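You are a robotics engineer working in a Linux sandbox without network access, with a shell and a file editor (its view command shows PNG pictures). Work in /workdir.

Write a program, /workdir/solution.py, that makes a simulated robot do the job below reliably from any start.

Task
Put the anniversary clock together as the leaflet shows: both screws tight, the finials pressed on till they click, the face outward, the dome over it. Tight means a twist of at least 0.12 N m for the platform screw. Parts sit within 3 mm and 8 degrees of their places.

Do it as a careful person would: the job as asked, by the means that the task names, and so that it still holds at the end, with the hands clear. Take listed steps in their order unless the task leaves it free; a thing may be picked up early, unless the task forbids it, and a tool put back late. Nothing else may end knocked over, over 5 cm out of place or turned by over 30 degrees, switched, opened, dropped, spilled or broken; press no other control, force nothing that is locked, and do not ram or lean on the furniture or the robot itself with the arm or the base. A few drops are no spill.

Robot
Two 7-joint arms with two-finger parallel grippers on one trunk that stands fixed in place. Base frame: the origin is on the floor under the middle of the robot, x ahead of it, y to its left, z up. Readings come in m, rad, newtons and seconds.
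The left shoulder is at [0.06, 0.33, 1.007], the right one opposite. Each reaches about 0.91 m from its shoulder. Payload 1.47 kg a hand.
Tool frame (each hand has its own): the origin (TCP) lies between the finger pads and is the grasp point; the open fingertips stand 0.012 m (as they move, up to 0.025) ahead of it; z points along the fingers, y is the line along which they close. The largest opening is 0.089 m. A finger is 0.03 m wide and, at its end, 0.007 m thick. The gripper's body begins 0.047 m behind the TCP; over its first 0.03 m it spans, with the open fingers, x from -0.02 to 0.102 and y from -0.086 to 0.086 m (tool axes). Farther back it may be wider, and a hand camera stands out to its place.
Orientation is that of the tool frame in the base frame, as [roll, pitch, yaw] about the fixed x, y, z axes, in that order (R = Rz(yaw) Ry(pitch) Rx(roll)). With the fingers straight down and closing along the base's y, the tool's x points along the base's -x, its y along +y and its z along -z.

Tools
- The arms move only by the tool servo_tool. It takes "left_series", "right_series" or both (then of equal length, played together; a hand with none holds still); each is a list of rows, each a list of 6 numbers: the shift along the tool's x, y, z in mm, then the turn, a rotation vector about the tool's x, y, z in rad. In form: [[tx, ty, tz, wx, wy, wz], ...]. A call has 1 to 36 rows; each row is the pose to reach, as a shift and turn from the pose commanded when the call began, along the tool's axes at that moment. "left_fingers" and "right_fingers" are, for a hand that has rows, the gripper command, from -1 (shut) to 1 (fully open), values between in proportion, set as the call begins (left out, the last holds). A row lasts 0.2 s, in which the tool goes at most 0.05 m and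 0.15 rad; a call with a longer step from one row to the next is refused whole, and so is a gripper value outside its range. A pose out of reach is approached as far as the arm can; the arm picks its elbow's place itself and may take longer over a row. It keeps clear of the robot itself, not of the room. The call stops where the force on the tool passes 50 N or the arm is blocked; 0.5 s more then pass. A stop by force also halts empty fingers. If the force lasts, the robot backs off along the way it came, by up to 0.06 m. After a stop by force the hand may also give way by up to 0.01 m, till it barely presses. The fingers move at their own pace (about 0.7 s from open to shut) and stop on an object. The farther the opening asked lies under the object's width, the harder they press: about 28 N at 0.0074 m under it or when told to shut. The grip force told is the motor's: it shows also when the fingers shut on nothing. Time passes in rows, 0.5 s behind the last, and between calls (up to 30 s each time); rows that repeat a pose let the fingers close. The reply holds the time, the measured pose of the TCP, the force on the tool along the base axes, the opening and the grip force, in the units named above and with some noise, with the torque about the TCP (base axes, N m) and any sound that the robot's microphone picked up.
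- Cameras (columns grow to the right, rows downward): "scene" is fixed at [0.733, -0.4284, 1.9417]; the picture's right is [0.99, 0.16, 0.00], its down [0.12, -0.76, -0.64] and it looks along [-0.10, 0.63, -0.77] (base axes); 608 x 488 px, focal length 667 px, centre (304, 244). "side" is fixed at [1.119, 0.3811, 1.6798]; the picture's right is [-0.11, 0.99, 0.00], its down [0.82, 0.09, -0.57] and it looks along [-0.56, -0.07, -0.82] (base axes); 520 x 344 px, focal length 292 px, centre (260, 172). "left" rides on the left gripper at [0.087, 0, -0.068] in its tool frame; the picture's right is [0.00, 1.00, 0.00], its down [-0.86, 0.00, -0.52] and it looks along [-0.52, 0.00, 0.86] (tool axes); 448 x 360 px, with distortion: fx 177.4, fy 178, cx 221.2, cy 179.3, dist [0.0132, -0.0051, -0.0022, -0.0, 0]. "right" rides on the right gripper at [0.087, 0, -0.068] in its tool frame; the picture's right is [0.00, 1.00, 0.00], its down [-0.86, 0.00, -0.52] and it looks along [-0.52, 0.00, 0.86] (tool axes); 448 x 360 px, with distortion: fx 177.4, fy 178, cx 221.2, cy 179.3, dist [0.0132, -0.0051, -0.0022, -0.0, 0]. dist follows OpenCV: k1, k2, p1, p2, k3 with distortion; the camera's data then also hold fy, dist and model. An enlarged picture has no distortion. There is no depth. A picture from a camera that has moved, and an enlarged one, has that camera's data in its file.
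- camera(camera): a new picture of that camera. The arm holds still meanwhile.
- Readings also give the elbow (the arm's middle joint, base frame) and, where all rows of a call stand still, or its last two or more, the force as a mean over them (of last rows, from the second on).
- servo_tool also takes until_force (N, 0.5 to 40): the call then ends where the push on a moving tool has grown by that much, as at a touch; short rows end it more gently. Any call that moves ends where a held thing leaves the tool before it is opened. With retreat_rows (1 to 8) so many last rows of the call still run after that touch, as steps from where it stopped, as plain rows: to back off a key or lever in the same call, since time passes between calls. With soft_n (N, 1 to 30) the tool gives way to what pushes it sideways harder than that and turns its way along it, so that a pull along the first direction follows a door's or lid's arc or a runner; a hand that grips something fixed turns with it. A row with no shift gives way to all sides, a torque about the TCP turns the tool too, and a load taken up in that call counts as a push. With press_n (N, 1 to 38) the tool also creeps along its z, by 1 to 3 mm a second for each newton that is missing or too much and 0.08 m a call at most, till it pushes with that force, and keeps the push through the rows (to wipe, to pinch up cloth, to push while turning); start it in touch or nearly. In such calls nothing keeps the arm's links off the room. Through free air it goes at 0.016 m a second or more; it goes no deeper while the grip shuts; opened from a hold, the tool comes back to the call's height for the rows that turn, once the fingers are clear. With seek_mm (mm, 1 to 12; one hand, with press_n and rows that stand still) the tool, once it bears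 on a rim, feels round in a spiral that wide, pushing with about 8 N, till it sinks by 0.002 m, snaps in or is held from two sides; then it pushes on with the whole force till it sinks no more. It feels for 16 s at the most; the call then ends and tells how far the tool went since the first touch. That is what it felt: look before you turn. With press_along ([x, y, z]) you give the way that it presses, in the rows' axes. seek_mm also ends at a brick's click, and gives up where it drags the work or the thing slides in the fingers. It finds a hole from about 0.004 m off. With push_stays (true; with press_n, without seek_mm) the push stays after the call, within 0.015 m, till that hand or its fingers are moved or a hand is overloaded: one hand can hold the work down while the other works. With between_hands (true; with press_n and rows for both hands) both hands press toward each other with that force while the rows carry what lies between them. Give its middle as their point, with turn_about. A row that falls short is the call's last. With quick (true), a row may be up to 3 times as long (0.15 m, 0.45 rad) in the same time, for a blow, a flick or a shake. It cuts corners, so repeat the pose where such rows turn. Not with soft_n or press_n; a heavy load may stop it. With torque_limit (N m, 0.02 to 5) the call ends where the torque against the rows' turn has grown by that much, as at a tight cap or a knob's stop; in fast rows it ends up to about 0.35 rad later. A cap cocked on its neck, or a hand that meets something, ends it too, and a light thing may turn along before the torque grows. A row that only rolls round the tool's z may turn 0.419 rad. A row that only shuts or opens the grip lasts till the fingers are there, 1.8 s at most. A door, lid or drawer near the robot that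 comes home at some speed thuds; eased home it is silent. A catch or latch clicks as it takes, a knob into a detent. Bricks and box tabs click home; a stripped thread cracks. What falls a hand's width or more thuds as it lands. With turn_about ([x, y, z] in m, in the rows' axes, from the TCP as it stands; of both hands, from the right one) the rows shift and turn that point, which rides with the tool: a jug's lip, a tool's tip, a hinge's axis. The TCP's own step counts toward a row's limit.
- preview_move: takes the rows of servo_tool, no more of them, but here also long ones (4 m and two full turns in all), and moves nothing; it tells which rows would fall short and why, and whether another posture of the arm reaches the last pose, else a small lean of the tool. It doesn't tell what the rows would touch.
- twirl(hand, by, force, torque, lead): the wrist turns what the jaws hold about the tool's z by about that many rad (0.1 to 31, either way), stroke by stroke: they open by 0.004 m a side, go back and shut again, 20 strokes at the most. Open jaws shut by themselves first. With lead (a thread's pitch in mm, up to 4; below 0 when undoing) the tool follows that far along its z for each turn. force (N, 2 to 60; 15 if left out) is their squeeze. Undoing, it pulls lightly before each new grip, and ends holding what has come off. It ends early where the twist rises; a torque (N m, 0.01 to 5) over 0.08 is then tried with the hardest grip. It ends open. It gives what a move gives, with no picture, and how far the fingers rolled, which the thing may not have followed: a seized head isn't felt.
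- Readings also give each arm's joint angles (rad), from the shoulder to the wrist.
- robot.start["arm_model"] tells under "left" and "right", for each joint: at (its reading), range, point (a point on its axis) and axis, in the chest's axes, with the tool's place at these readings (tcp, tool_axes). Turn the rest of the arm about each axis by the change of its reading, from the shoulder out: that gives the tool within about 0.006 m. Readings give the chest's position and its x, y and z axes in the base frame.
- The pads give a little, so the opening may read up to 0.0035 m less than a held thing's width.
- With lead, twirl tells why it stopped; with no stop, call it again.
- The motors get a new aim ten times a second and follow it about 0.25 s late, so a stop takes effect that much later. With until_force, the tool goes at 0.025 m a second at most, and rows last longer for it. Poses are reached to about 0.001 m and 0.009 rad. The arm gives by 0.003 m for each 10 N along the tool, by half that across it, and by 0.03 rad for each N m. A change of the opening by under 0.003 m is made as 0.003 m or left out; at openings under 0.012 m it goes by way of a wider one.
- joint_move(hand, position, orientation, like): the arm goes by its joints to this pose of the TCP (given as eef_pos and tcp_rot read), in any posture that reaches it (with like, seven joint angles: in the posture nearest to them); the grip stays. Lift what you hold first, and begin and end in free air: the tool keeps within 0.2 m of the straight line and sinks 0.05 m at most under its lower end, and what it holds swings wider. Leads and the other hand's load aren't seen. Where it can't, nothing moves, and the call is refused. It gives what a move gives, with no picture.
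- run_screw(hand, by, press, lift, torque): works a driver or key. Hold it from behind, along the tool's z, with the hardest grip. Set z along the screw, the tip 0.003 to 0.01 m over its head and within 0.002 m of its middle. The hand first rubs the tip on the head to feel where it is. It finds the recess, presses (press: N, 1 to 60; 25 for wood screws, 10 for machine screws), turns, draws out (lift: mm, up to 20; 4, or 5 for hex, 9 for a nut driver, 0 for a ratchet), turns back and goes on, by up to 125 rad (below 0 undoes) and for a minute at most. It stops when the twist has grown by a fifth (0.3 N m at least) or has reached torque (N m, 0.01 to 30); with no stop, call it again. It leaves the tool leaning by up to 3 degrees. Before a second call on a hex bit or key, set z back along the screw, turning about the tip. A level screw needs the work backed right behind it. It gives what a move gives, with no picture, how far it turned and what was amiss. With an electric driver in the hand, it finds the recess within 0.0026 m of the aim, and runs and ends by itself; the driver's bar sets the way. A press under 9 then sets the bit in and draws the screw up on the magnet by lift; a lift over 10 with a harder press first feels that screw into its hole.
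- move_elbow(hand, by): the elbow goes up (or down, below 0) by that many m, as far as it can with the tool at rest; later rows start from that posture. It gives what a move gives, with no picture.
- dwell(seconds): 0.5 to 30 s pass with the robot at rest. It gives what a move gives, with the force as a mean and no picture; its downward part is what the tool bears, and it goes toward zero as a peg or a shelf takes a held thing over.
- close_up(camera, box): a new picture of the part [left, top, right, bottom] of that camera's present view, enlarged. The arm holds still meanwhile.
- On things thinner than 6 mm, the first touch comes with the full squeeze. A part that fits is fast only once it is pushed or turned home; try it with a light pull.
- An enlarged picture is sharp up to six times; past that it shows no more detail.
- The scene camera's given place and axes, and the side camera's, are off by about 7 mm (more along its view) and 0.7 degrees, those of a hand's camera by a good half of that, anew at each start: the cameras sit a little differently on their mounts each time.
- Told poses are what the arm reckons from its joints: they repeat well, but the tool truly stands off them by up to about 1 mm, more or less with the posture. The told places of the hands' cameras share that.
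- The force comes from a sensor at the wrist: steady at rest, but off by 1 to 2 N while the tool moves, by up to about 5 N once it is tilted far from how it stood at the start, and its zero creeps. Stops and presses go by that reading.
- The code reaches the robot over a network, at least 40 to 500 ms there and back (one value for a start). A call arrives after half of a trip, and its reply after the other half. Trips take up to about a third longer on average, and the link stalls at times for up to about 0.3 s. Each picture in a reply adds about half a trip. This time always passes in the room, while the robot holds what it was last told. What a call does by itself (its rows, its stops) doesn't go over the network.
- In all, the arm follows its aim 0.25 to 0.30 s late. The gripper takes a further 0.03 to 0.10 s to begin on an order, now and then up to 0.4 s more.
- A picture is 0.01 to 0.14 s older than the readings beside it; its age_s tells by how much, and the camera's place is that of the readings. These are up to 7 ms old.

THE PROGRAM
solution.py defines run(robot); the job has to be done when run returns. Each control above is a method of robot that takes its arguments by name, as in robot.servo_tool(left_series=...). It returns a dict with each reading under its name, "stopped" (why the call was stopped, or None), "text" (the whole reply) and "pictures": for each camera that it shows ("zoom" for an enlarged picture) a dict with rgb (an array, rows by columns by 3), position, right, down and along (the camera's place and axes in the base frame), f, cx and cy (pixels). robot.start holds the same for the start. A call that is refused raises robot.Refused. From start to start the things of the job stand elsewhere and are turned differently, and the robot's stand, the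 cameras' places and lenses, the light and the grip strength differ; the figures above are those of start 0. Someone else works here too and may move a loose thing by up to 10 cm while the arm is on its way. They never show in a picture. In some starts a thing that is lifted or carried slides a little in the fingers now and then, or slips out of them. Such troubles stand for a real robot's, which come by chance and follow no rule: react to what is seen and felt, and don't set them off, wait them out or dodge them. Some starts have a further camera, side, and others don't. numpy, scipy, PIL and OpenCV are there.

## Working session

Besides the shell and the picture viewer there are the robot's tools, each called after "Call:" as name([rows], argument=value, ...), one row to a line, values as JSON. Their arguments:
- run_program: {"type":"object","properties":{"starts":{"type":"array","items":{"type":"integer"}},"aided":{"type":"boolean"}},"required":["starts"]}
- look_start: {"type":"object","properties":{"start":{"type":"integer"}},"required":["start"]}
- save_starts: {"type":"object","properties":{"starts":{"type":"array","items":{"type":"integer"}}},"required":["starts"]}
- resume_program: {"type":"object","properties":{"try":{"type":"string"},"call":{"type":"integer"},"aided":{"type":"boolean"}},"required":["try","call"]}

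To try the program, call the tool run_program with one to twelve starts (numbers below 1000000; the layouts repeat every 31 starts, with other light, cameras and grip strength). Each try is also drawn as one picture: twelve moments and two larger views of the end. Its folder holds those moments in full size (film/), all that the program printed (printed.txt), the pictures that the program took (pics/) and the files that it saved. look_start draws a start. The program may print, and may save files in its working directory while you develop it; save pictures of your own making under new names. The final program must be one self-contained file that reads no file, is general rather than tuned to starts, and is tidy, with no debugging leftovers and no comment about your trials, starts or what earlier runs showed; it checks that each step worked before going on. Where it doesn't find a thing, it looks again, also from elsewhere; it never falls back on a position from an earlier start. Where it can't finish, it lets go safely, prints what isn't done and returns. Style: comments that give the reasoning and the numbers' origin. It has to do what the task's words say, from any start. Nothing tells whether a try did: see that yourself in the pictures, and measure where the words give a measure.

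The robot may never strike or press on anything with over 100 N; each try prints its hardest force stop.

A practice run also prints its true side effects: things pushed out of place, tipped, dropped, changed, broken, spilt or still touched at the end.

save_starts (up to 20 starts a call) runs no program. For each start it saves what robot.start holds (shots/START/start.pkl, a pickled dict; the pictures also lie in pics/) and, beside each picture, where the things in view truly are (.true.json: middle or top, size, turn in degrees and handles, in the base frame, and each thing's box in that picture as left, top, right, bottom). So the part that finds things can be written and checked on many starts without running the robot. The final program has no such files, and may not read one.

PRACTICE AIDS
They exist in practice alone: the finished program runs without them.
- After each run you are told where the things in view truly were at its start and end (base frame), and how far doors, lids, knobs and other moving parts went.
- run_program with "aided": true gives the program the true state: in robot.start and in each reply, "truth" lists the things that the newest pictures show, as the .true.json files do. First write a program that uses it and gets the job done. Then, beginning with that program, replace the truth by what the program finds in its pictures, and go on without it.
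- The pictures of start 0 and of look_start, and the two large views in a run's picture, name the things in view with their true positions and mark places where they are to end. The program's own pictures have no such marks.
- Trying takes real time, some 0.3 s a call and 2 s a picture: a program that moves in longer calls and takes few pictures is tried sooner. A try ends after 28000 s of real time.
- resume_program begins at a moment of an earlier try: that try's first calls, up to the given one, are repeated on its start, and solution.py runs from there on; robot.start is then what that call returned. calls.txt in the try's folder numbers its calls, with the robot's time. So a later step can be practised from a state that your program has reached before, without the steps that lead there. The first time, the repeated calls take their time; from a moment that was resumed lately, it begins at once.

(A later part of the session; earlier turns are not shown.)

```bash
cd /workdir && cat src/h_hands.py
```

```text
# ---------------------------------------------------------------- looking, picking up and putting down

class Hands:
    def __init__(self, robot):
        self.robot, self.link = robot, Link(robot)
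        self.arms = [Arm(self.link, name) for name in HANDS]
        self.lens = {name: robot.start["pictures"][name] for name in HANDS}
        self.world = None

    # ------------------------------------------------------------ moving

    def room(self, arm, but=()):
        return Room(self.world, [*but, *(arm.held or ())[:1]])

    def move(self, arm, *stations, **options):
        why = arm.go(*stations, **options)
        if why:
            raise Trouble(f"the {arm.name} arm stopped: {why}")

    def unwind(self, arm):
        """A hand may start turned farther than the plans allow: turn it a little way back."""
        wound = arm.reading("joint angles")[6] * -np.sign(arm.shoulder[1])
        arm.play([arm.aim @ turn(z=-np.sign(wound) * a) for a in np.arange(0.1, 0.8, 0.1)], FULL_OPENING)

    def park(self, arm):
        """Out of the other arm's way: above everything, and as far to its own side as the walls allow."""
        room, side = self.room(arm), np.sign(arm.shoulder[1])
        rests = [arm.posed(arm.shoulder + 0.43 * level(side * bearing) + 0.07 * UP, -UP, 0) for bearing in (0.2, 0, -0.2)]
        if all(norm(arm.pose[:3, 3] - rest[:3, 3]) > 0.02 for rest in rests):
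            rest = max(rests, key=lambda T: min(room.free(arm, T, arm.opening), 0.015))
            self.move(arm, *route(arm, room, arm.pose, rest, arm.opening))

    def travel(self, arm, goal, *then, opening=None):
        for other in self.arms:
            if other is not arm:
                self.park(other)
        widest = max(arm.opening, opening or 0)
        self.move(arm, *route(arm, self.room(arm), arm.pose, goal, widest), *then, opening=opening)

    # ------------------------------------------------------------ pictures

    def enlarged(self, arm, centre, half):
        """An undistorted picture of a part of the hand camera's field: its centre and half its height in pixels."""
        size = np.array(self.lens[arm.name]["rgb"].shape[1::-1])
        half = np.clip(half, size[1] / 12, size[1] / 2) * size / size[1]
        centre = np.clip(centre, half, size - half)
        box = [int(round(v)) for v in (*(centre - half), *(centre + half))]
        return self.robot.close_up(camera=arm.name, box=box)["pictures"]["zoom"]

    def view(self, arm, picture):
        view = View(picture, arm.eye)
        view.hidden_by = [(fingers(arm.opening), view.tool)]
        return view

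    def snap(self, arm, point, radius):
        lens = self.lens[arm.name]
        x, y, z = apply(inv(arm.pose @ CAMERA_MOUNT @ arm.eye.offset), point)
        scale = lens["f"] / max(z, 0.03)
        centre = np.array([lens["cx"] + x * scale, lens["cy"] + y * scale])
        return self.view(arm, self.enlarged(arm, centre, radius * scale * np.hypot(1, np.hypot(x, y) / z)))

    def panorama(self, arm):
        """The hand camera's field above the fingers, three times as sharp, from six enlarged pictures."""
        lens, whole = self.lens[arm.name], None
        height, width = lens["rgb"].shape[:2]
        for place in itertools.product((1 / 6, 3 / 6, 5 / 6), (1 / 6, 3 / 6)):
            tile = self.enlarged(arm, np.multiply(place, (width, height)), height / 6 + 3)
            whole = whole or dict(tile, rgb=np.zeros((2 * height, 3 * width, 3), np.uint8),
                                  **{key: 3 * lens[key] for key in ("f", "cx", "cy")})
            s = whole["f"] / tile["f"]
            to_whole = np.array([[s, 0, whole["cx"] - s * tile["cx"]], [0, s, whole["cy"] - s * tile["cy"]]])
            cv2.warpAffine(tile["rgb"], to_whole, (3 * width, 2 * height), whole["rgb"], borderMode=cv2.BORDER_TRANSPARENT)
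        return self.view(arm, whole)

    def vantage(self, arm, point, radius, earlier=(), distance=None, slant=0.6, bearings=(0, -0.35)):
        """A pose from which the camera sees a place freely, and from another side than the earlier views.

        About 35 degrees off the vertical is best: from straight above, flat brass glares white.
        """
        room, out = self.room(arm), azimuth(point - arm.shoulder)
        tools = np.array([arm.posed(point, np.sin(lean) * level(out + side) - np.cos(lean) * UP, twist)
                          for lean, side in [(0, 0)] + list(itertools.product((0.3, 0.55, 0.8, 1.05), (-1, -0.5, 0, 0.5, 1)))
                          for twist in np.arange(-2.4, 2.5, 0.4)])
        options = []
        for far, bearing in itertools.product((1, 1.25, 1.6, 2.1), bearings):
            way = far * (distance or max(0.15, 0.09 + 1.3 * radius))
            T = tools.copy()
            T[:, :3, 3] = point - T[:, :3, :3] @ apply(CAMERA_MOUNT, way * np.array([0, np.sin(bearing), np.cos(bearing)]))
            sight = (T @ CAMERA_MOUNT)[:, :3, 3] - point
            sight /= lengths(sight)[:, None]
            cost = (arm.strain(T) + 2 * np.abs(np.arccos(sight[:, 2]) - slant) + 1.5 * (far - 1)
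                    + 0.5 * lengths(T[:, :3, 3] - arm.pose[:3, 3]))
            cost[(T[:, 2, :3] @ hand_shape(FULL_OPENING)[1].T).min(1) + T[:, 2, 3] < self.world.unseen] = np.inf
            for view in earlier:
                cost += 3 * np.maximum(0.8 - np.arccos(np.clip(sight @ unit(view.pose[:3, 3] - point), -1, 1)), 0)
            options += [(c, pose, s, way) for c, pose, s in zip(cost, T, sight) if np.isfinite(c)]
        best = np.inf, None
        for cost, T, sight, way in sorted(options, key=lambda option: option[0]):
            if cost >= best[0]:
                break
            along = (room.coarse - point) @ sight
            aside = lengths(room.coarse - point - np.outer(along, sight))
            cost += 2 * ((along > radius + 0.008) & (along < way) & (aside < min(radius, 0.02) + 0.006)).any()
            if cost < best[0] and room.free(arm, T, FULL_OPENING if arm.held is None else arm.opening) > 0.015:
                best = cost, T
        if best[1] is None:
            raise Trouble("no place to look from")
        return best[1]

    def look(self, arm, point, radius, earlier=(), margin=0.012, **wishes):
        self.travel(arm, self.vantage(arm, point, radius, earlier, **wishes), opening=None if arm.held else FULL_OPENING)
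        return self.snap(arm, point, radius + margin)

    def refit(self, thing, views, prior=FREE, reach=3 * MM, pose=None):
        """The thing's pose by these views, and how much of its outline they bear out."""
        others = self.world.near(thing.middle, thing.solid.radius + 0.06, [thing] + [a.held[0] for a in self.arms if a.held])
        return fit(thing.solid, thing.pose if pose is None else pose, views, prior, others, reach)

    # ------------------------------------------------------------ picking up and putting down

    def pick(self, plan, views):
        arm, grip, thing = plan.arm, plan.grip, plan.thing
        spin = inv(thing.pose) @ plan.taken
        self.travel(arm, backed(plan.taken @ grip.pose, 0.04),
                    backed(plan.taken @ grip.pose, 0.022), opening=grip.width + plan.spare + 0.01)
        # A last look, for someone may have moved it meanwhile.
        view = self.snap(arm, thing.middle, thing.solid.radius + 0.008)
        pose, share = self.refit(thing, views + [view], self.resting_belief(thing.pose))
        _, there = self.refit(thing, [view], belief([3e-4] * 3 + [0.02] * 3), MM, pose)
        self.note("last look", thing, pose, [view], share, there)
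        if there < 0.3:
            raise Trouble(f"the {thing.kind.name} is no longer where it was")
        thing.pose = pose
        goal = pose @ spin @ grip.pose
        self.move(arm, backed(goal, 0.02), backed(goal, 0.012), opening=grip.width + plan.spare, step=0.008)
        if arm.go(goal, step=2 * MM, until_force=4) and norm(arm.pose[:3, 3] - goal[:3, 3]) > 2 * MM:
            raise Trouble(f"the fingers met something on their way to the {thing.kind.name}")
        arm.grip(max(grip.width - 0.008, 0))
        self.note("grip", thing.kind.name, grip.width, arm.opening, to_row(inv(goal) @ arm.pose) * 1000)
        if abs(arm.opening - grip.width) > 2 * MM:
            raise Trouble(f"the fingers closed to {arm.opening / MM:.1f} mm on the {thing.kind.name}")
        # The pads centre the part and square it up; only its place and lean in their plane stay as they were.
        at_point = inv(grip.pose) @ shift(*grip.point)
        at_point[:3, :3] = np.eye(3)
        error = to_row(inv(at_point) @ inv(arm.pose) @ pose @ spin @ grip.pose @ at_point) * [1, 0, 1, 0, 1, 0]
        arm.held, arm.plan = (thing, at_point @ from_row(error) @ inv(at_point) @ inv(grip.pose)), plan
        self.move(arm, backed(arm.aim, 0.012), backed(arm.aim, 0.04), step=0.012)

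    @staticmethod
    def resting_belief(pose):
        return FLAT if abs(pose[2, 2]) > 0.99999 else FREE

    def pads(self, arm):
        """The tool's axes at the pinched place, in the held part's frame."""
        pose = arm.held[1]
        return inv(pose) @ shift(*apply(pose, arm.plan.grip.point))

    def in_hand(self, arm):
        """Look at the held part, and allow for any slide in the fingers."""
        (thing, pose), pads = arm.held, self.pads(arm)
        if abs(arm.opening - arm.plan.grip.width) > 2.5 * MM:
            raise Trouble(f"the {thing.kind.name} has slipped")
        view = self.snap(arm, apply(arm.pose @ pose, thing.solid.middle), thing.solid.radius + 0.008)
        held, reach = view.tool @ pose, 1.5 * MM + 0.03 * thing.solid.radius
        seen, share = self.refit(thing, [view], belief([4e-4, 2e-4, 8e-4, 0.005, 0.01, 0.005], pads), reach, held)
        if share < 0.55:
            # It may have slid down or swung. One view shows little of that, so it has to fit clearly better.
            prior = belief([8e-4, 2e-4, 15e-4, 0.008, 0.04, 0.008], pads)
            slid = max((self.refit(thing, [view], prior, reach, backed(held @ pads, -drop * MM) @ turn(y=lean) @ inv(pads))
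                        for drop in (0, 3, 6, 9) for lean in (0, 0.12, -0.12)), key=lambda fitted: fitted[1])
            if slid[1] > share + 0.18:
                seen, share = slid
        if share < 0.25:
            raise Trouble(f"the {thing.kind.name} does not sit in the fingers as it was taken")
        self.note("in hand", thing, seen, [view], share, to_row(inv(pads) @ inv(pose) @ inv(view.tool) @ seen @ pads) * 1000)
        arm.held = thing, inv(view.tool) @ seen

    def let_go(self, arm):
        (thing, pose), arm.held = arm.held, None
        thing.pose = arm.pose @ pose
        arm.grip(max(arm.plan.grip.width, arm.opening) + LET_GO_BY)
        self.move(arm, backed(arm.aim, 0.01), backed(arm.aim, 0.04), step=0.015)

    def set_down(self, arm, pose, look=True):
        def tool(height):
            return raised(pose @ inv(arm.held[1]), height)

        self.travel(arm, tool(0.03), tool(0.014))
        if look:
            self.in_hand(arm)
        self.move(arm, tool(0.012))
        lowest = apply(pose, arm.held[0].solid.points)
        aloft = (lowest[:, 2] - self.world.ground(lowest)).min() > 0.008 and arm.held[0].solid is SCREW
        why = arm.go(tool(0 if aloft else -0.003), step=1.5 * MM, until_force=3)
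        self.note("set down", bool(why), (arm.pose[:3, 3] - tool(0)[:3, 3]) * 1000)
        self.let_go(arm)

    def free_hands(self):
        """After a trouble: put back what a hand still holds, and get the fingers up and away from the work."""
        for arm in self.arms:
            with contextlib.suppress(Trouble):
                if arm.held:
                    self.set_down(arm, arm.plan.taken, look=False)
            with contextlib.suppress(Trouble):
                if arm.held:    # no way back: let it down where it is
                    arm.go(raised(arm.aim, self.world.table - arm.aim[2, 3]), step=4 * MM, until_force=3)
                    self.let_go(arm)
            with contextlib.suppress(Trouble):
                if arm.aim[2, 3] < self.world.table + 0.22:
                    arm.held = None
                    arm.grip(arm.opening + OPEN_BY)
                    arm.go(backed(arm.aim, 0.04), step=0.01)

    def note(self, *what):
        pass


# ---------------------------------------------------------------- taking stock

DESK = 0.74     # a desk's usual height; only for the first search, after which it is measured
TALLEST = 0.27  # the leaflet


class Scout(Hands):
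    def __init__(self, robot):
        super().__init__(robot)
        self.base, self.vantages, self.sightings = None, {}, []
        self.blanks = []    # places where a close look did not bear out a find

    def glance(self):
        """Find the boards roughly, with all cameras as they stand."""
        pictures = self.robot.start["pictures"]
        for _ in range(3):
            poses = find_boards([View(picture, Eye()) for picture in pictures.values()], DESK + BOARD_THICK)
            for arm in self.arms:
                self.unwind(arm)
            if poses:
                self.world = World(DESK)
                self.world.boards = [Thing(solid, T) for solid, T in zip((LEFT_BOARD, RIGHT_BOARD), poses)]
                return
            pictures = {name: self.robot.camera(camera=name)["pictures"][name] for name in pictures}
        raise Trouble("the two boards are nowhere to be seen")

    def nearer_arm(self, point):
        return min(self.arms, key=lambda arm: norm(arm.shoulder - point))

    def sight_fingers(self, arm, opening):
        """The fingers are the camera's best yardstick: they stand at a known place, right where the work is."""
        arm.grip(opening)
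        view = self.snap(arm, apply(arm.pose, [0, 0, 0.008]), opening / 2 + 0.022)
        (solid, pose), view.hidden_by = view.hidden_by[0], []
        self.sightings.append(Sighting(solid, pose, belief([1e-5] * 6), [view]))

    def overview(self, afresh):
        """Two panoramas of each third of the table; afresh, from other sides than the last ones."""
        views, thirds = [], [apply(self.world.centre, [along, 0.02, 0]) for along in (-0.28, 0, 0.28)]
        for k in sorted(range(3), key=lambda k: min(norm(thirds[k] - arm.pose[:3, 3]) for arm in self.arms)):
            arm, earlier = self.nearer_arm(thirds[k]), self.vantages.get(k, [])[-2:] if afresh else []
            for opening in (0.05, 0.02):
                vantage = self.vantage(arm, thirds[k], 0.02, earlier, distance=0.42, slant=0.4, bearings=(-0.25,))
                self.travel(arm, vantage, opening=FULL_OPENING)
                views.append(self.panorama(arm))
                earlier.append(views[-1])
                if k not in self.vantages:
                    self.sight_fingers(arm, opening)
            self.vantages[k] = earlier
        return views

    def measure_boards(self, views):
        world = self.world
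        poses = find_boards(views, world.table + BOARD_THICK) or [board.pose for board in world.boards]
        prior = belief([0.02, 0.02, 1e-4 if self.base else 0.02, 1e-3, 1e-3, 0.1])
        if self.base:
            for board, pose in zip(world.boards, poses):
                board.pose = fit(board.solid, pose, views, prior, reach=0.012, rounds=6)[0]
            return
        boards = [Sighting(board.solid, pose, prior, views) for board, pose in zip(world.boards, poses)]
        calibrate(boards, 0.014)
        self.sightings += boards
        calibrate(self.sightings, 0.006)
        # A board's dark side blends with its edge, which makes it seem a millimetre lower than it is.
        self.set_table(np.mean([board.pose[2, 3] for board in boards]) + MM - BOARD_THICK, boards)
        around = np.vstack([apply(board.pose, 1.15 * board.solid.cloud) for board in boards])
        for eye in {view.eye for view in views}:
            samples = [view.tones[..., 2][tuple(pixels[view.inside(pixels)].astype(int).T[::-1])]
                       for view in views if view.eye is eye for pixels in [view.project(around)]]
            eye.table_red = np.percentile(np.concatenate(samples), 40)

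    def set_table(self, height, boards):
        self.world.table = height
        for board, seen in zip(self.world.boards, boards):
            board.pose = raised(seen.pose, height + BOARD_THICK - seen.pose[2, 3])

    def measure_base(self, base):
        """Three close views of the base settle the table's height and the rest of the camera's offset."""
        arm, views = self.nearer_arm(base.middle), []
        for _ in range(3):
            views.append(self.look(arm, base.middle, 0.075, views))
        prior = belief([0.005, 0.005, 0.005, 1e-3, 1e-3, 0.1])
        pose, share = self.refit(base, views, prior, pose=upright(base.pose))
        if share < 0.4:
            raise Trouble("the base is not where it was")
        self.sightings.append(Sighting(BASE, pose, prior, views))
        calibrate(self.sightings, 2 * MM)
        base.pose = self.sightings[-1].pose
        self.set_table(base.pose[2, 3], self.sightings[-3:-1])
        self.base = base

    def survey(self, afresh=False):
        """Find anew where everything is; only what is already fitted on the base is kept."""
        world = self.world
        world.unseen = world.table + TALLEST + 0.01
        views = self.overview(afresh)
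        self.measure_boards(views)
        coarse = Search(world, views, world.centre[:3, 3], 0.7, 4 * MM)
        world.top = coarse.table_top()
        coarse.keep_to(world.top)
        for board in world.boards:
            coarse.explain(board)
        world.scenery = list(filter(None, [coarse.leaflet()])) or world.scenery
        world.parts = [thing for thing in world.parts if thing.host]
        search = Search(world, views, world.centre[:3, 3], 0.6, 1.5 * MM)
        search.keep_to(world.top, *world.scenery)
        for thing in world.boards + world.scenery:
            search.explain(thing, 2 * MM if thing in world.boards else 8 * MM)

        base = next(search.parts([KINDS["base"]]), None)
        if self.base:
            if base:    # of its two like halves, the same one as before
                pose = min(upright(base.pose) @ spins(2), key=lambda T: angle(T[:3, 0], self.base.pose[:3, 0]))
                world.shift_with_load(self.base, raised(pose, world.table - pose[2, 3]))
            base = self.base
        elif not base:
            raise Trouble("the base is nowhere to be seen")
        world.parts.append(base)
        for thing in world.parts:
            search.explain(thing)
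        dome = search.dome()
        small = [kind for name, kind in KINDS.items() if name not in ("base", "dome")]
        for thing in itertools.chain(filter(None, [dome]), search.parts(small)):
            world.parts.append(thing)
            search.explain(thing)
        # Finds beyond the kit's count are glints or shadows: the least clear go, and those that failed a close look.
        for kind in small:
            found = sorted((thing for thing in world.parts if thing.kind is kind), key=self.credit, reverse=True)
            for thing in found[kind.count:]:
                world.parts.remove(thing)
        self.note("survey", views)
        if not dome or not world.scenery:
            raise Trouble("the dome or the leaflet is nowhere to be seen")
        world.unseen = 0.0
        if not self.base:
            self.measure_base(base)

    def credit(self, thing):
        return thing.share + 9 * bool(thing.host) - 0.3 * sum(norm(thing.middle - place) < 0.01 for place in self.blanks)

    def loose(self, kind):
        return [thing for thing in self.world.parts if thing.kind is kind and not thing.host]

    def examine(self, arm, thing):
        """Settle a part's pose from two sides, trying the other ways of lying that look alike from afar."""
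        kind, views = thing.kind, []
        for _ in range(2):
            views.append(self.look(arm, thing.middle, thing.solid.radius, views))
        pose, _ = max((self.refit(thing, views, reach=4 * MM, pose=raised(thing.pose, lift)) for lift in (0, 0.006, -0.006)),
                      key=lambda fitted: fitted[1])
        middle = pose @ shift(*thing.solid.middle)
        rivals = [pose, thing.pose]
        if kind.name in ("weight", "screw"):
            rivals += [shift(*middle[:3, 3] - apply(T, thing.solid.middle)) @ T for T in rough_poses(kind, 3)]
        elif kind.name in ("face", "movement"):
            rivals.append(middle @ turn(z=np.pi) @ shift(*-thing.solid.middle))
        pose, share = max((self.refit(thing, views, self.resting_belief(T), 1.5 * MM, T) for T in rivals),
                          key=lambda fitted: fitted[1])
        # A part that stands nearly upright stands quite upright, unless that fits clearly worse.
        sign = np.sign(pose[2, 2])
        if abs(pose[2, 2]) > 0.99:
            about = shift(*apply(pose, thing.solid.middle))
            level_pose = about @ swing(sign * pose[:3, 2], UP) @ inv(about) @ pose
            level_pose, level_share = self.refit(thing, views, FLAT, MM, level_pose)
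            if level_share > share - 0.04:
                pose, share = level_pose, level_share
        self.note("examine", thing, pose, views, share)
        if share < 0.4:
            self.blanks.append(thing.middle)
            raise Trouble(f"the {kind.name} is not where it was")
        thing.pose = pose
        return views
```

```bash
cd /workdir && cat src/a_geom.py src/b_solid.py src/c_models.py src/e_arm.py
```

```text
import collections
import contextlib
import functools
import itertools

import cv2
import numpy as np
from scipy import ndimage
from scipy.spatial import ConvexHull, cKDTree
from scipy.spatial.transform import Rotation

MM = 1e-3
UP = np.array([0.0, 0.0, 1.0])
HANDS = ("left", "right")


# ---------------------------------------------------------------- poses (4 x 4 matrices)

def unit(v):
    v = np.asarray(v, float)
    return v / max(np.linalg.norm(v), 1e-12)


def norm(v):
    return float(np.linalg.norm(v))


def shift(x=0.0, y=0.0, z=0.0):
    T = np.eye(4)
    T[:3, 3] = x, y, z
    return T


def turn(x=0.0, y=0.0, z=0.0):
    """The pose turned by this rotation vector."""
    T = np.eye(4)
    T[:3, :3] = cv2.Rodrigues(np.array([x, y, z], float))[0]
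    return T


def raised(T, height):
    return shift(z=height) @ T


def inv(T):
    out = np.eye(4)
    out[:3, :3] = T[:3, :3].T
    out[:3, 3] = -T[:3, :3].T @ T[:3, 3]
    return out


def apply(T, points):
    return np.asarray(points, float) @ T[:3, :3].T + T[:3, 3]


def to_row(T):
    """Shift and rotation vector of a pose."""
    return np.r_[T[:3, 3], Rotation.from_matrix(T[:3, :3]).as_rotvec()]


def from_row(row):
    return shift(*row[:3]) @ turn(*row[3:])


def frame(origin, z, x):
    """The pose with this z axis and its x axis as near to x as can be."""
    z = unit(z)
    x = np.asarray(x, float) - z * (z @ x)
    x = unit(x if norm(x) > 1e-6 else np.cross(z, [0.3, 0.9, 0.1]))
    T = np.eye(4)
    T[:3] = np.c_[x, np.cross(z, x), z, origin]
    return T


def angle(a, b):
    return float(np.arctan2(norm(np.cross(a, b)), np.dot(a, b)))


def swing(a, b, share=1.0):
    """That share of the shortest turn from direction a to direction b."""
    axis = np.cross(a, b)
    if norm(axis) < 1e-9:
        axis = np.cross(a, [0.3, 0.9, 0.1])
    return turn(*(unit(axis) * angle(a, b) * share))


def level(azimuth):
    return np.array([np.cos(azimuth), np.sin(azimuth), 0.0])


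def azimuth(v):
    return float(np.arctan2(v[1], v[0]))


def upright(T):
    """T with its tilt taken out."""
    return frame(T[:3, 3], UP, swing(T[:3, 2], UP)[:3, :3] @ T[:3, 0])


# ---------------------------------------------------------------- solids made of convex pieces

BRASS, STEEL, HOLE, BLACK, BLUE, WOOD, HEAD, DIAL, OTHER, NOTHING = range(10)


class Piece:
    """A convex solid of one stuff, from points in mm."""

    def __init__(self, points, stuff):
        hull = ConvexHull(np.asarray(points, float) * MM)
        self.points = hull.points[hull.vertices]
        keep = np.unique(hull.equations.round(5), axis=0, return_index=True)[1]
        self.planes = hull.equations[keep]
        self.middle = (self.points.min(0) + self.points.max(0)) / 2
        self.radius = np.linalg.norm(self.points - self.middle, axis=1).max()
        self.stuff = stuff

    def entry(self, origin, rays):
        """How far along each ray it enters the piece (inf where it misses)."""
        out = np.full(len(rays), np.inf)
        to = self.middle - origin
        near = np.flatnonzero(to @ to - (rays @ to) ** 2 < self.radius ** 2)
        if len(near):
            slope = rays[near] @ self.planes[:, :3].T
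            t = -(self.planes[:, :3] @ origin + self.planes[:, 3]) / np.where(slope == 0, 1e-12, slope)
            enter = np.where(slope < 0, t, -np.inf).max(1)
            leave = np.where(slope >= 0, t, np.inf).min(1)
            out[near] = np.where((enter < leave) & (enter > 0), enter, np.inf)
        return out

    def distance(self, points):
        """Distance of points from the piece, negative inside (a little short off its corners)."""
        return (points @ self.planes[:, :3].T + self.planes[:, 3]).max(1)


def turned(profile, stuff=BRASS, at=(0, 0), sides=24):
    """A convex turned piece from (radius, height) pairs."""
    a = np.arange(sides) * 2 * np.pi / sides
    return Piece([(at[0] + r * np.cos(t), at[1] + r * np.sin(t), z) for r, z in profile for t in a], stuff)


def block(x, y, z, stuff=BRASS, yaw=0.0):
    """A box; a single number for an extent means from minus to plus that."""
    spans = [(-s, s) if np.isscalar(s) else s for s in (x, y, z)]
    return Piece(apply(turn(z=yaw), list(itertools.product(*spans))), stuff)


def pin(at, foot, top, radius=1.8):
    return turned([(radius, foot), (radius, top - 0.7), (radius - 0.7, top)], STEEL, at, 16)


def mouth(at, z, radius):
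    """The dark opening of a hole: a film on the face at height z."""
    return turned([(radius, z - 0.04), (radius, z + 0.04)], HOLE, at, 16)


def thinned(points, spacing):
    """One point for each cube of that size."""
    return points[np.unique(np.floor(points / spacing).astype(int), axis=0, return_index=True)[1]]


def skin(piece, spacing):
    """Points all over a piece's surface."""
    out = [piece.points]
    for a, b, c in piece.points[ConvexHull(piece.points).simplices]:
        n = int(max(norm(a - b), norm(b - c), norm(c - a)) / spacing * 1.4) + 1
        i, j = np.triu_indices(n + 1)
        out.append(a + np.outer(i, b - a) / n + np.outer(n - j, c - a) / n)
    return thinned(np.vstack(out), spacing)


class Solid:
    """Pieces that show in a picture, and clear ones that are only in the way."""

    def __init__(self, pieces, clear=(), spacing=2 * MM):
        self.pieces, self.clear, self.spacing = list(pieces), list(clear), spacing
        self.points = np.vstack([p.points for p in self.pieces + self.clear])
        self.low, self.high = self.points.min(0), self.points.max(0)
        self.middle = (self.low + self.high) / 2
        self.radius = np.linalg.norm(self.points - self.middle, axis=1).max()

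    def cloud(self):
        bulk = [p for p in self.pieces + self.clear if p.stuff != HOLE]
        return thinned(np.vstack([skin(p, self.spacing) for p in bulk]), self.spacing)


# ---------------------------------------------------------------- the kit, measured in the hand cameras' pictures
# Millimetres. A part's origin is the middle of its underside, and its z is up in the finished clock.

SIDES = (-1, 1)
ROD, ROD_TOP, PLINTH, LEDGE = 42.0, 95.4, 25.5, 16.3
ARM_PIN, ARM_TOP = 15.9, 9.7
PILLAR_HEIGHT, PLATFORM_THICK, CASE_TOP, SHANK = 65.8, 4.2, 36.0, 4.4
BOARD_THICK = 8 * MM

BASE = Solid([
    turned([(70.8, 0), (70.8, 6), (66.8, 10)], sides=96), turned([(66.8, 8), (66.8, LEDGE)], sides=64),
    turned([(58.7, LEDGE), (58.7, 23), (56.2, PLINTH)], sides=64), block(15, 15, (PLINTH, 32.5)),
    *[turned([(4, PLINTH), (4, ROD_TOP)], STEEL, (s * ROD, 0)) for s in SIDES],
    *[mouth((s * ROD, 0), ROD_TOP, 2.65) for s in SIDES]], spacing=3 * MM)

ROD_END = Solid([turned([(4, SHANK - 0.2), (4, SHANK - 0.1)], STEEL), mouth((0, 0), SHANK - 0.1, 2.65)])

PENDULUM = Solid([
    block(4.9, 4.9, (0, 7.3)), *[block(27.2, 2.75, (7.3, ARM_TOP), yaw=s * np.pi / 4) for s in SIDES],
    turned([(2.95, ARM_TOP), (2.95, 34)]), turned([(2.95, 34), (6.45, 37), (6.45, 52.8), (1.5, 58)]),
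    turned([(1.5, 58), (1.5, 62.5)]),
    *[pin((x * ARM_PIN, y * ARM_PIN), ARM_TOP, 23, 1.9) for x in SIDES for y in SIDES]])

WEIGHT = Solid([turned([(5, 0), (7.6, 2.8), (8, 5.5), (8, 10.3), (7.6, 13), (5, 15.8)]),
                mouth((0, 0), 0.9, 2.6), mouth((0, 0), 14.9, 2.6)])

PILLAR = Solid([
    turned([(6.9, 6), (6.9, PILLAR_HEIGHT - 6)]), turned([(7.9, 0), (7.9, 4), (6.4, 6.5)]),
    turned([(7.9, PILLAR_HEIGHT), (7.9, PILLAR_HEIGHT - 4), (6.4, PILLAR_HEIGHT - 6.5)]),
    mouth((0, 0), 0, 4.6), mouth((0, 0), PILLAR_HEIGHT, 4.6)])

PLATFORM = Solid([
    block(52, 14, (0, PLATFORM_THICK)), *[pin((s * 12, 0), PLATFORM_THICK, 12.5) for s in SIDES],
    *[turned([(4.6, -0.04), (4.6, PLATFORM_THICK + 0.04)], HEAD, (s * ROD, 0), 16) for s in SIDES]])

SCREW = Solid([
    turned([(1.9, 0), (2.35, 0.6), (2.35, SHANK)], HEAD), turned([(6.15, SHANK), (6.15, 5.1)], STEEL),
    turned([(4.5, 5.1), (4.5, 7.2), (3.75, 8.4)], HEAD), mouth((0, 0), 8.4, 2.85)], spacing=1.5 * MM)

# The channel for the face runs along the movement's -y side, between two stops and behind two lips.
MOVEMENT = Solid([
    block(24, 11, (0, CASE_TOP)), block(28.4, (-18, -11), (0, 3)),
    *[block((s * 21, s * 28.4), (-18, -15), (0, 21.3)) for s in SIDES],
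    *[block((s * 25.6, s * 28.4), (-15, -11), (0, 21.3)) for s in SIDES],
    *[pin((s * 17, 2), CASE_TOP, 42.5) for s in SIDES]])

FINIAL = Solid([turned([(5.85, 0), (5.85, 16.1), (2.5, 19.1)]), turned([(2.5, 19.1), (4.1, 22.5), (0.7, 31)])])

# The dial is on the face's -y side.
FACE = Solid([
    Piece([(s * x, y, z) for s in SIDES for y in (-1.5, 1.5)
           for x, z in [(23.3, 0), (24.8, 1.5), (24.8, 48.9), (13, 55.4), (0.1, 57.4)]], BRASS),
    Piece([(22 * np.cos(a), y, 27 + 22 * np.sin(a)) for a in np.arange(32) * np.pi / 16 for y in (-1.6, -1.4)], DIAL)])

DOME = Solid(
    [turned([(9.5, 193.6), (11, 192), (11, 180), (7, 175.3)]), turned([(7, 175.3), (14.5, 171.5), (14.5, 170)]),
     *[Piece([(r * np.cos(t), r * np.sin(t), z) for t in (a, a + np.pi / 16) for r in (62.5, 63.7) for z in (0, 5.4)],
             BRASS) for a in np.arange(32) * np.pi / 16]],
    [turned([(63.5, 0), (63.5, 130), (57, 147), (42, 161), (22, 169), (8, 171)], OTHER)], 4 * MM)


def handle(profile, stuff):
    """A piece of the screwdriver's handle, whose section is a rounded oblong."""
    a = np.arange(32) * np.pi / 16
    ring = np.c_[np.cos(a), np.sin(a)]
    ring *= [0.92, 1] / (np.abs(ring) ** 2.8).sum(1, keepdims=True) ** (1 / 2.8)
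    return Piece([(r * x, r * y, z) for r, z in profile for x, y in ring], stuff)


# Its origin is its point. The shaft mirrors its surroundings and has no edges to trust; the yellow counts as brass.
BLADE = Solid([turned([(0.1, 0), (2.4, 3.9), (2.85, 7), (2.85, 16)], BLACK)])
SCREWDRIVER = Solid([
    *BLADE.pieces, turned([(3, 16), (3, 44)], OTHER), handle([(12, 44), (14.4, 48.5), (13.2, 55)], BRASS),
    handle([(13.2, 55), (15.9, 64), (17.3, 86.5)], BLACK), handle([(17.3, 86.5), (13.1, 92), (5, 95)], BRASS)])


def board(fixtures):
    """A blue board, with its origin in the middle of its top; x runs to the right as the robot sees it."""
    solid = Solid([block(135, 130, (-8, -0.1), OTHER), block(135, 130, (-0.1, 0), BLUE), *fixtures])
    # Its flat top counts as ground; only the rim and the fixtures are obstacles.
    top = skin(solid.pieces[1], 2 * MM)
    solid.cloud = np.vstack([top[(np.abs(top[:, :2]) > [0.133, 0.128]).any(1)], Solid(fixtures).cloud])
    return solid


LEFT_BOARD = board([
    *[turned([(1.8, 0), (1.8, 8)], WOOD, (x, -90), 8) for x in (-90, -40, 10, 60)],
    *[block((x - 4, x + 4), (55, 95), (0, 9.5), WOOD) for x in (-75, -15)],
    block((68.5, 101.5), 16.5, (0, 7), WOOD), block((55, 95), (80, 90), (0, 9), WOOD)])

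RIGHT_BOARD = board([
    *[turned([(1.8, 0), (1.8, 6)], WOOD, (100, y), 8) for y in (40, 95)],
    *[turned([(8, 0), (8, 12.4)], WOOD, (x, -100)) for x in (60, 105)],
    *[block((-104, -14), (y - 2.5, y + 2.5), (0, 7), WOOD) for y in (-70, -110)]])

# An A3 sheet that leans back on its easel; the origin is the middle of its lower edge.
LEAFLET = Solid(
    [Piece([(x, y, z) for x in (-210, 210) for y, z in ((0, 0), (1, 0), (149, 257), (150, 257))], DIAL),
     Piece([(x, y, z) for x in (-210, 210) for y, z in ((8, 0), (190, 0), (152, 250))], OTHER)], spacing=8 * MM)


# ---------------------------------------------------------------- the hand

CAMERA_MOUNT = frame([0.0865, 0, -0.0676], [-0.517, 0, 0.856], [0, 1, 0])
FULL_OPENING = 0.089
FINGER_HALF, FINGER_CORNER = 15.7, 3.5


def fingertip(opening):
    """How far the tips stand ahead of the TCP: 12 mm when open, and they swing on links of 55 mm."""
    return 0.012 + np.sqrt(0.055 ** 2 - (opening / 2 - 0.009) ** 2) - 0.042


def finger_plate(half, y, z, corner):
    arc = np.linspace(0, np.pi / 2, 4)
    rim = [(half - corner + corner * np.cos(a), z[1] - corner + corner * np.sin(a)) for a in arc] + [(half, z[0])]
    return Piece([(s * x, side, height) for s in SIDES for x, height in rim for side in y], BLACK)


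@functools.lru_cache(maxsize=64)
def _fingers(tenths):
    h, tip = tenths / 20, fingertip(tenths * 1e-4) / MM
    return Solid([piece for s in SIDES for piece in (
        finger_plate(14.7, (s * h, s * (h + 2.1)), (tip - 38, tip - 1.4), 3),
        finger_plate(FINGER_HALF, (s * (h + 2.1), s * (h + 7)), (tip - 38, tip), 4),
        finger_plate(7.8, (s * (h + 7), s * (h + 13.9)), (tip - 50, tip - 8.7), 5),
        block(14, (s * (h + 1), s * (h + 22)), (tip - 62, tip - 32), OTHER))] + [block(32, 54, (-100, -47), OTHER)])


def fingers(opening):
    """The fingers as they show in a picture (pad, plate, boss and joint), and the body behind them."""
    return _fingers(round(opening * 1e4))


def hand_boxes(opening, gap=None):
    """Low and high corners of boxes round the hand's +y half; the fingers come first.

    With gap, the fingers' boxes cover all openings from that one up.
    """
    h, tip = opening / 2 / MM, fingertip(opening if gap is None else gap) / MM
    inner = h if gap is None else gap / 2 / MM
    return np.array([
        [(-FINGER_HALF, inner, tip - 41), (FINGER_HALF, h + 7, tip)],
        [(-8, inner, tip - 41), (8, h + 14, tip - 8.7)],
        [(-15, inner, tip - 70), (15, h + 20, tip - 39)],
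        [(-14, h + 20, tip - 75), (14, h + 36, tip - 50)],
        [(-9, h + 36, -100), (9, h + 53, tip - 60)],
        [(-28, -54, -100), (34, 54, -47)],          # body
        [(-42, -54, -290), (42, 54, -100)],         # body and wrist
        [(-59, -19, -125), (-28, 19, -80)],         # connector
        [(66, -26, -102), (118, 26, -55)],          # camera
        [(34, -14, -130), (90, 14, -85)]]) * MM     # its bracket


def box_gaps(points, boxes, rounded=0):
    """The least distance of the points from each box; the first so many boxes have a finger's round corners."""
    if not len(points):
        return np.full(len(boxes), 1.0)
    over = np.abs(points[None] - boxes.mean(1)[:, None]) - np.diff(boxes, axis=1) / 2
    r = FINGER_CORNER * MM
    x, z = over[:rounded, :, 0] + r, over[:rounded, :, 2] + r
    over[:rounded, :, 0] = np.hypot(np.maximum(x, 0), np.maximum(z, 0)) + np.minimum(np.maximum(x, z), 0) - r
    over[:rounded, :, 2] = -1
    outside = np.maximum(over, 0)
    return (np.sqrt(np.einsum("bpk,bpk->bp", outside, outside)) + np.minimum(over.max(2), 0)).min(1)


def hand_corners(boxes):
    """The points of the hand that could touch a flat top first."""
    (_, inner, _), (half, outer, tip) = boxes[0]
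    r = FINGER_CORNER * MM
    tips = [(s * (half - r + r * np.cos(a)), y, tip - r + r * np.sin(a))
            for s in SIDES for y in (inner, outer) for a in np.linspace(0, np.pi / 2, 5)]
    points = np.vstack([tips] + [list(itertools.product(*box.T)) for box in boxes[1:]])
    return np.vstack([points, points * [1, -1, 1]])


# ---------------------------------------------------------------- the arms

UPPER_ARM, FOREARM = 0.298, 0.351
ARM_SPAN = 0.636    # shoulder to wrist with the elbow nearly straight (0.649 at the very most)
WRIST_LIMIT = 2.85  # the last joint stops a little short of half a turn to each side
STICK = 0.3 * MM    # scatter of the tool round its commanded place, as the joints stick


class Trouble(Exception):
    """A step did not work; the caller looks again and tries anew."""


def cross(a, b):
    return np.stack([a[..., 1] * b[..., 2] - a[..., 2] * b[..., 1], a[..., 2] * b[..., 0] - a[..., 0] * b[..., 2],
                     a[..., 0] * b[..., 1] - a[..., 1] * b[..., 0]], -1)


def lengths(v):
    return np.sqrt((v * v).sum(-1))


class Arm:
    def __init__(self, link, name):
        self.link, self.name, self.eye = link, name, Eye()
        self.shoulder = np.array(link.reply["chest position"]) + [0.06, 0.33 if name == "left" else -0.33, 0]
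        self.held = None    # (thing, its pose in the tool frame)
        self.plan = None    # by which it was taken
        self.aim, self.doubt = self.pose, STICK ** 2

    def reading(self, key):
        return np.array(self.link.reply[f"{self.name}_{key}"], float)

    @property
    def pose(self):
        T = shift(*self.reading("eef_pos"))
        T[:3, :3] = Rotation.from_euler("xyz", self.reading("tcp_rot")).as_matrix()
        return T

    @property
    def opening(self):
        return float(np.clip(self.reading("gripper_width"), 0, FULL_OPENING))

    # The wrist's last two axes cross 247 mm behind the TCP, and the forearm ends 76 mm aside from there.
    def wrist(self, T):
        z = T[..., :3, 2]
        hub = T[..., :3, 3] - 0.247 * z
        aside = hub - self.shoulder
        aside = aside - z * (aside * z).sum(-1, keepdims=True)
        return hub - 0.076 * aside / np.maximum(lengths(aside), 1e-6)[..., None]

    def neutral_x(self, position, z):
        """Where the tool's x points with the last joint at zero: away from the shoulder, swung along with z."""
        out = (position - 0.247 * z - self.shoulder) * [1, 1, 0]
        out = out / lengths(out)[..., None]
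        return out - (z - UP) * ((out * z).sum(-1) / np.maximum(1 - z[..., 2], 1e-6))[..., None]

    def twist(self, T):
        z, x = T[..., :3, 2], T[..., :3, 0]
        u = self.neutral_x(T[..., :3, 3], z)
        return np.arctan2((cross(u, x) * z).sum(-1), (u * x).sum(-1))

    def strain(self, T, slack=0):
        """How awkward each pose is for this arm; infinite where it can't be taken.

        Plans keep off the limits; slack (up to 1) gives that margin back, for poses that came out a little off.
        """
        wrist, twist = self.wrist(T), np.abs(self.twist(T))
        span, out = lengths(wrist - self.shoulder), lengths((wrist - self.shoulder)[..., :2])
        inward = -(T[..., :2, 2] * (wrist - self.shoulder)[..., :2]).sum(-1) / out
        # The room behind the robot is out of sight and may be tight, so the elbow stays over the robot's own stand.
        bend = np.arccos(np.clip((UPPER_ARM ** 2 + span ** 2 - FOREARM ** 2) / (2 * UPPER_ARM * span), -1, 1))
        back = -UPPER_ARM * np.cos(np.arctan2((wrist - self.shoulder)[..., 2], out) + bend)
        possible = ((span < ARM_SPAN + 0.008 * slack) & (out > 0.19 - 0.02 * slack) & (twist < WRIST_LIMIT + 0.1 * slack)
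                    & (inward < 0.8 + 0.1 * slack) & (T[..., 2, 2] < 0.1 + 0.1 * slack) & (back < 0.035 + 0.03 * slack))
        return np.where(possible, np.maximum(span - 0.6, 0) * 12 + 0.08 * twist + np.maximum(twist - 2.3, 0)
                        + np.maximum(0.26 - out, 0) * 10 + np.maximum(inward, 0), np.inf)

    def posed(self, position, z, twist):
        position, z = np.asarray(position, float), unit(z)
        return frame(position, z, self.neutral_x(position, z)) @ turn(z=twist)

    def between(self, A, B, step=0.04):
        """Poses from A to B, turning the way round that the last joint allows; none more than 0.14 rad apart."""
        a, b, way = self.twist(A), self.twist(B), norm(A[:3, 3] - B[:3, 3])
        n = int(np.ceil(max(way / step, (angle(A[:3, 2], B[:3, 2]) + abs(a - b) + 2.5 * way) / 0.135, 1)))
        while True:
            poses = [self.posed(A[:3, 3] + (B[:3, 3] - A[:3, 3]) * s,
                                swing(A[:3, 2], B[:3, 2], s)[:3, :3] @ A[:3, 2], a + (b - a) * s)
                     for s in np.arange(1, n + 1) / n]
            if all(np.trace(P[:3, :3].T @ Q[:3, :3]) > 1 + 2 * np.cos(0.14) for P, Q in zip([A] + poses, poses)):
                return poses
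            n += 2

    def play(self, poses, opening=None, **options):
        """Go through the poses. Returns why the arm stopped short, or None.

        Rows count from the commanded pose, which isn't told. The tool scatters round it, so it is carried
        on from call to call and drawn toward each reading: the more, the longer the way that led there.
        """
        poses = list(poses)
        if opening is not None:
            options[f"{self.name}_fingers"] = float(np.clip(2 * opening / FULL_OPENING - 1, -1, 1))
        while poses:
            here, doubt, rows = inv(self.aim), self.doubt, []
            while poses and len(rows) < 36:
                row = to_row(here @ poses[0])
                if rows and norm(row[3:]) > 2.6:
                    break
                rows.append([float(v) for v in row * [1000, 1000, 1000, 1, 1, 1]])
                last = poses.pop(0)
            why = self.use("servo_tool", **{f"{self.name}_series": rows}, **options)
            if why:
                return why
            off = to_row(inv(last) @ self.pose)
            if "press_n" not in options and norm(off[:3]) < 3 * MM:
                doubt += (0.003 * norm((here @ last)[:3, 3])) ** 2 + 1e-8
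                trust = doubt / (doubt + STICK ** 2)
                self.aim, self.doubt = last @ from_row(off * np.repeat([trust, 0.35], 3)), (1 - trust) * doubt
        return None

    def use(self, tool, **arguments):
        why = self.link.call(tool, **arguments)
        self.aim, self.doubt = self.pose, STICK ** 2
        if self.held and "left the tool" in (why or ""):
            thing, self.held = self.held[0], None
            raise Trouble(f"the {thing.kind.name} slipped out of the {self.name} hand")
        return why

    def go(self, *stations, opening=None, step=0.04, **options):
        poses = [self.aim]
        for T in stations:
            poses += self.between(poses[-1], T, step)
        return self.play(poses[1:] + poses[-1:], opening, **options)

    def grip(self, opening):
        self.play([self.aim], opening)


class Link:
    """The robot, and the newest readings that it gave."""

    def __init__(self, robot):
        self.robot, self.reply = robot, robot.start

    def call(self, tool, **arguments):
        """Run a tool that moves; returns why it ended early, or None."""
        try:
            self.reply = getattr(self.robot, tool)(**arguments)
        except self.robot.Refused as refusal:
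            raise Trouble(f"{tool} was refused: {refusal}")
        return self.reply["stopped"] or next((key for key in self.reply if "out of reach" in key), None)
```

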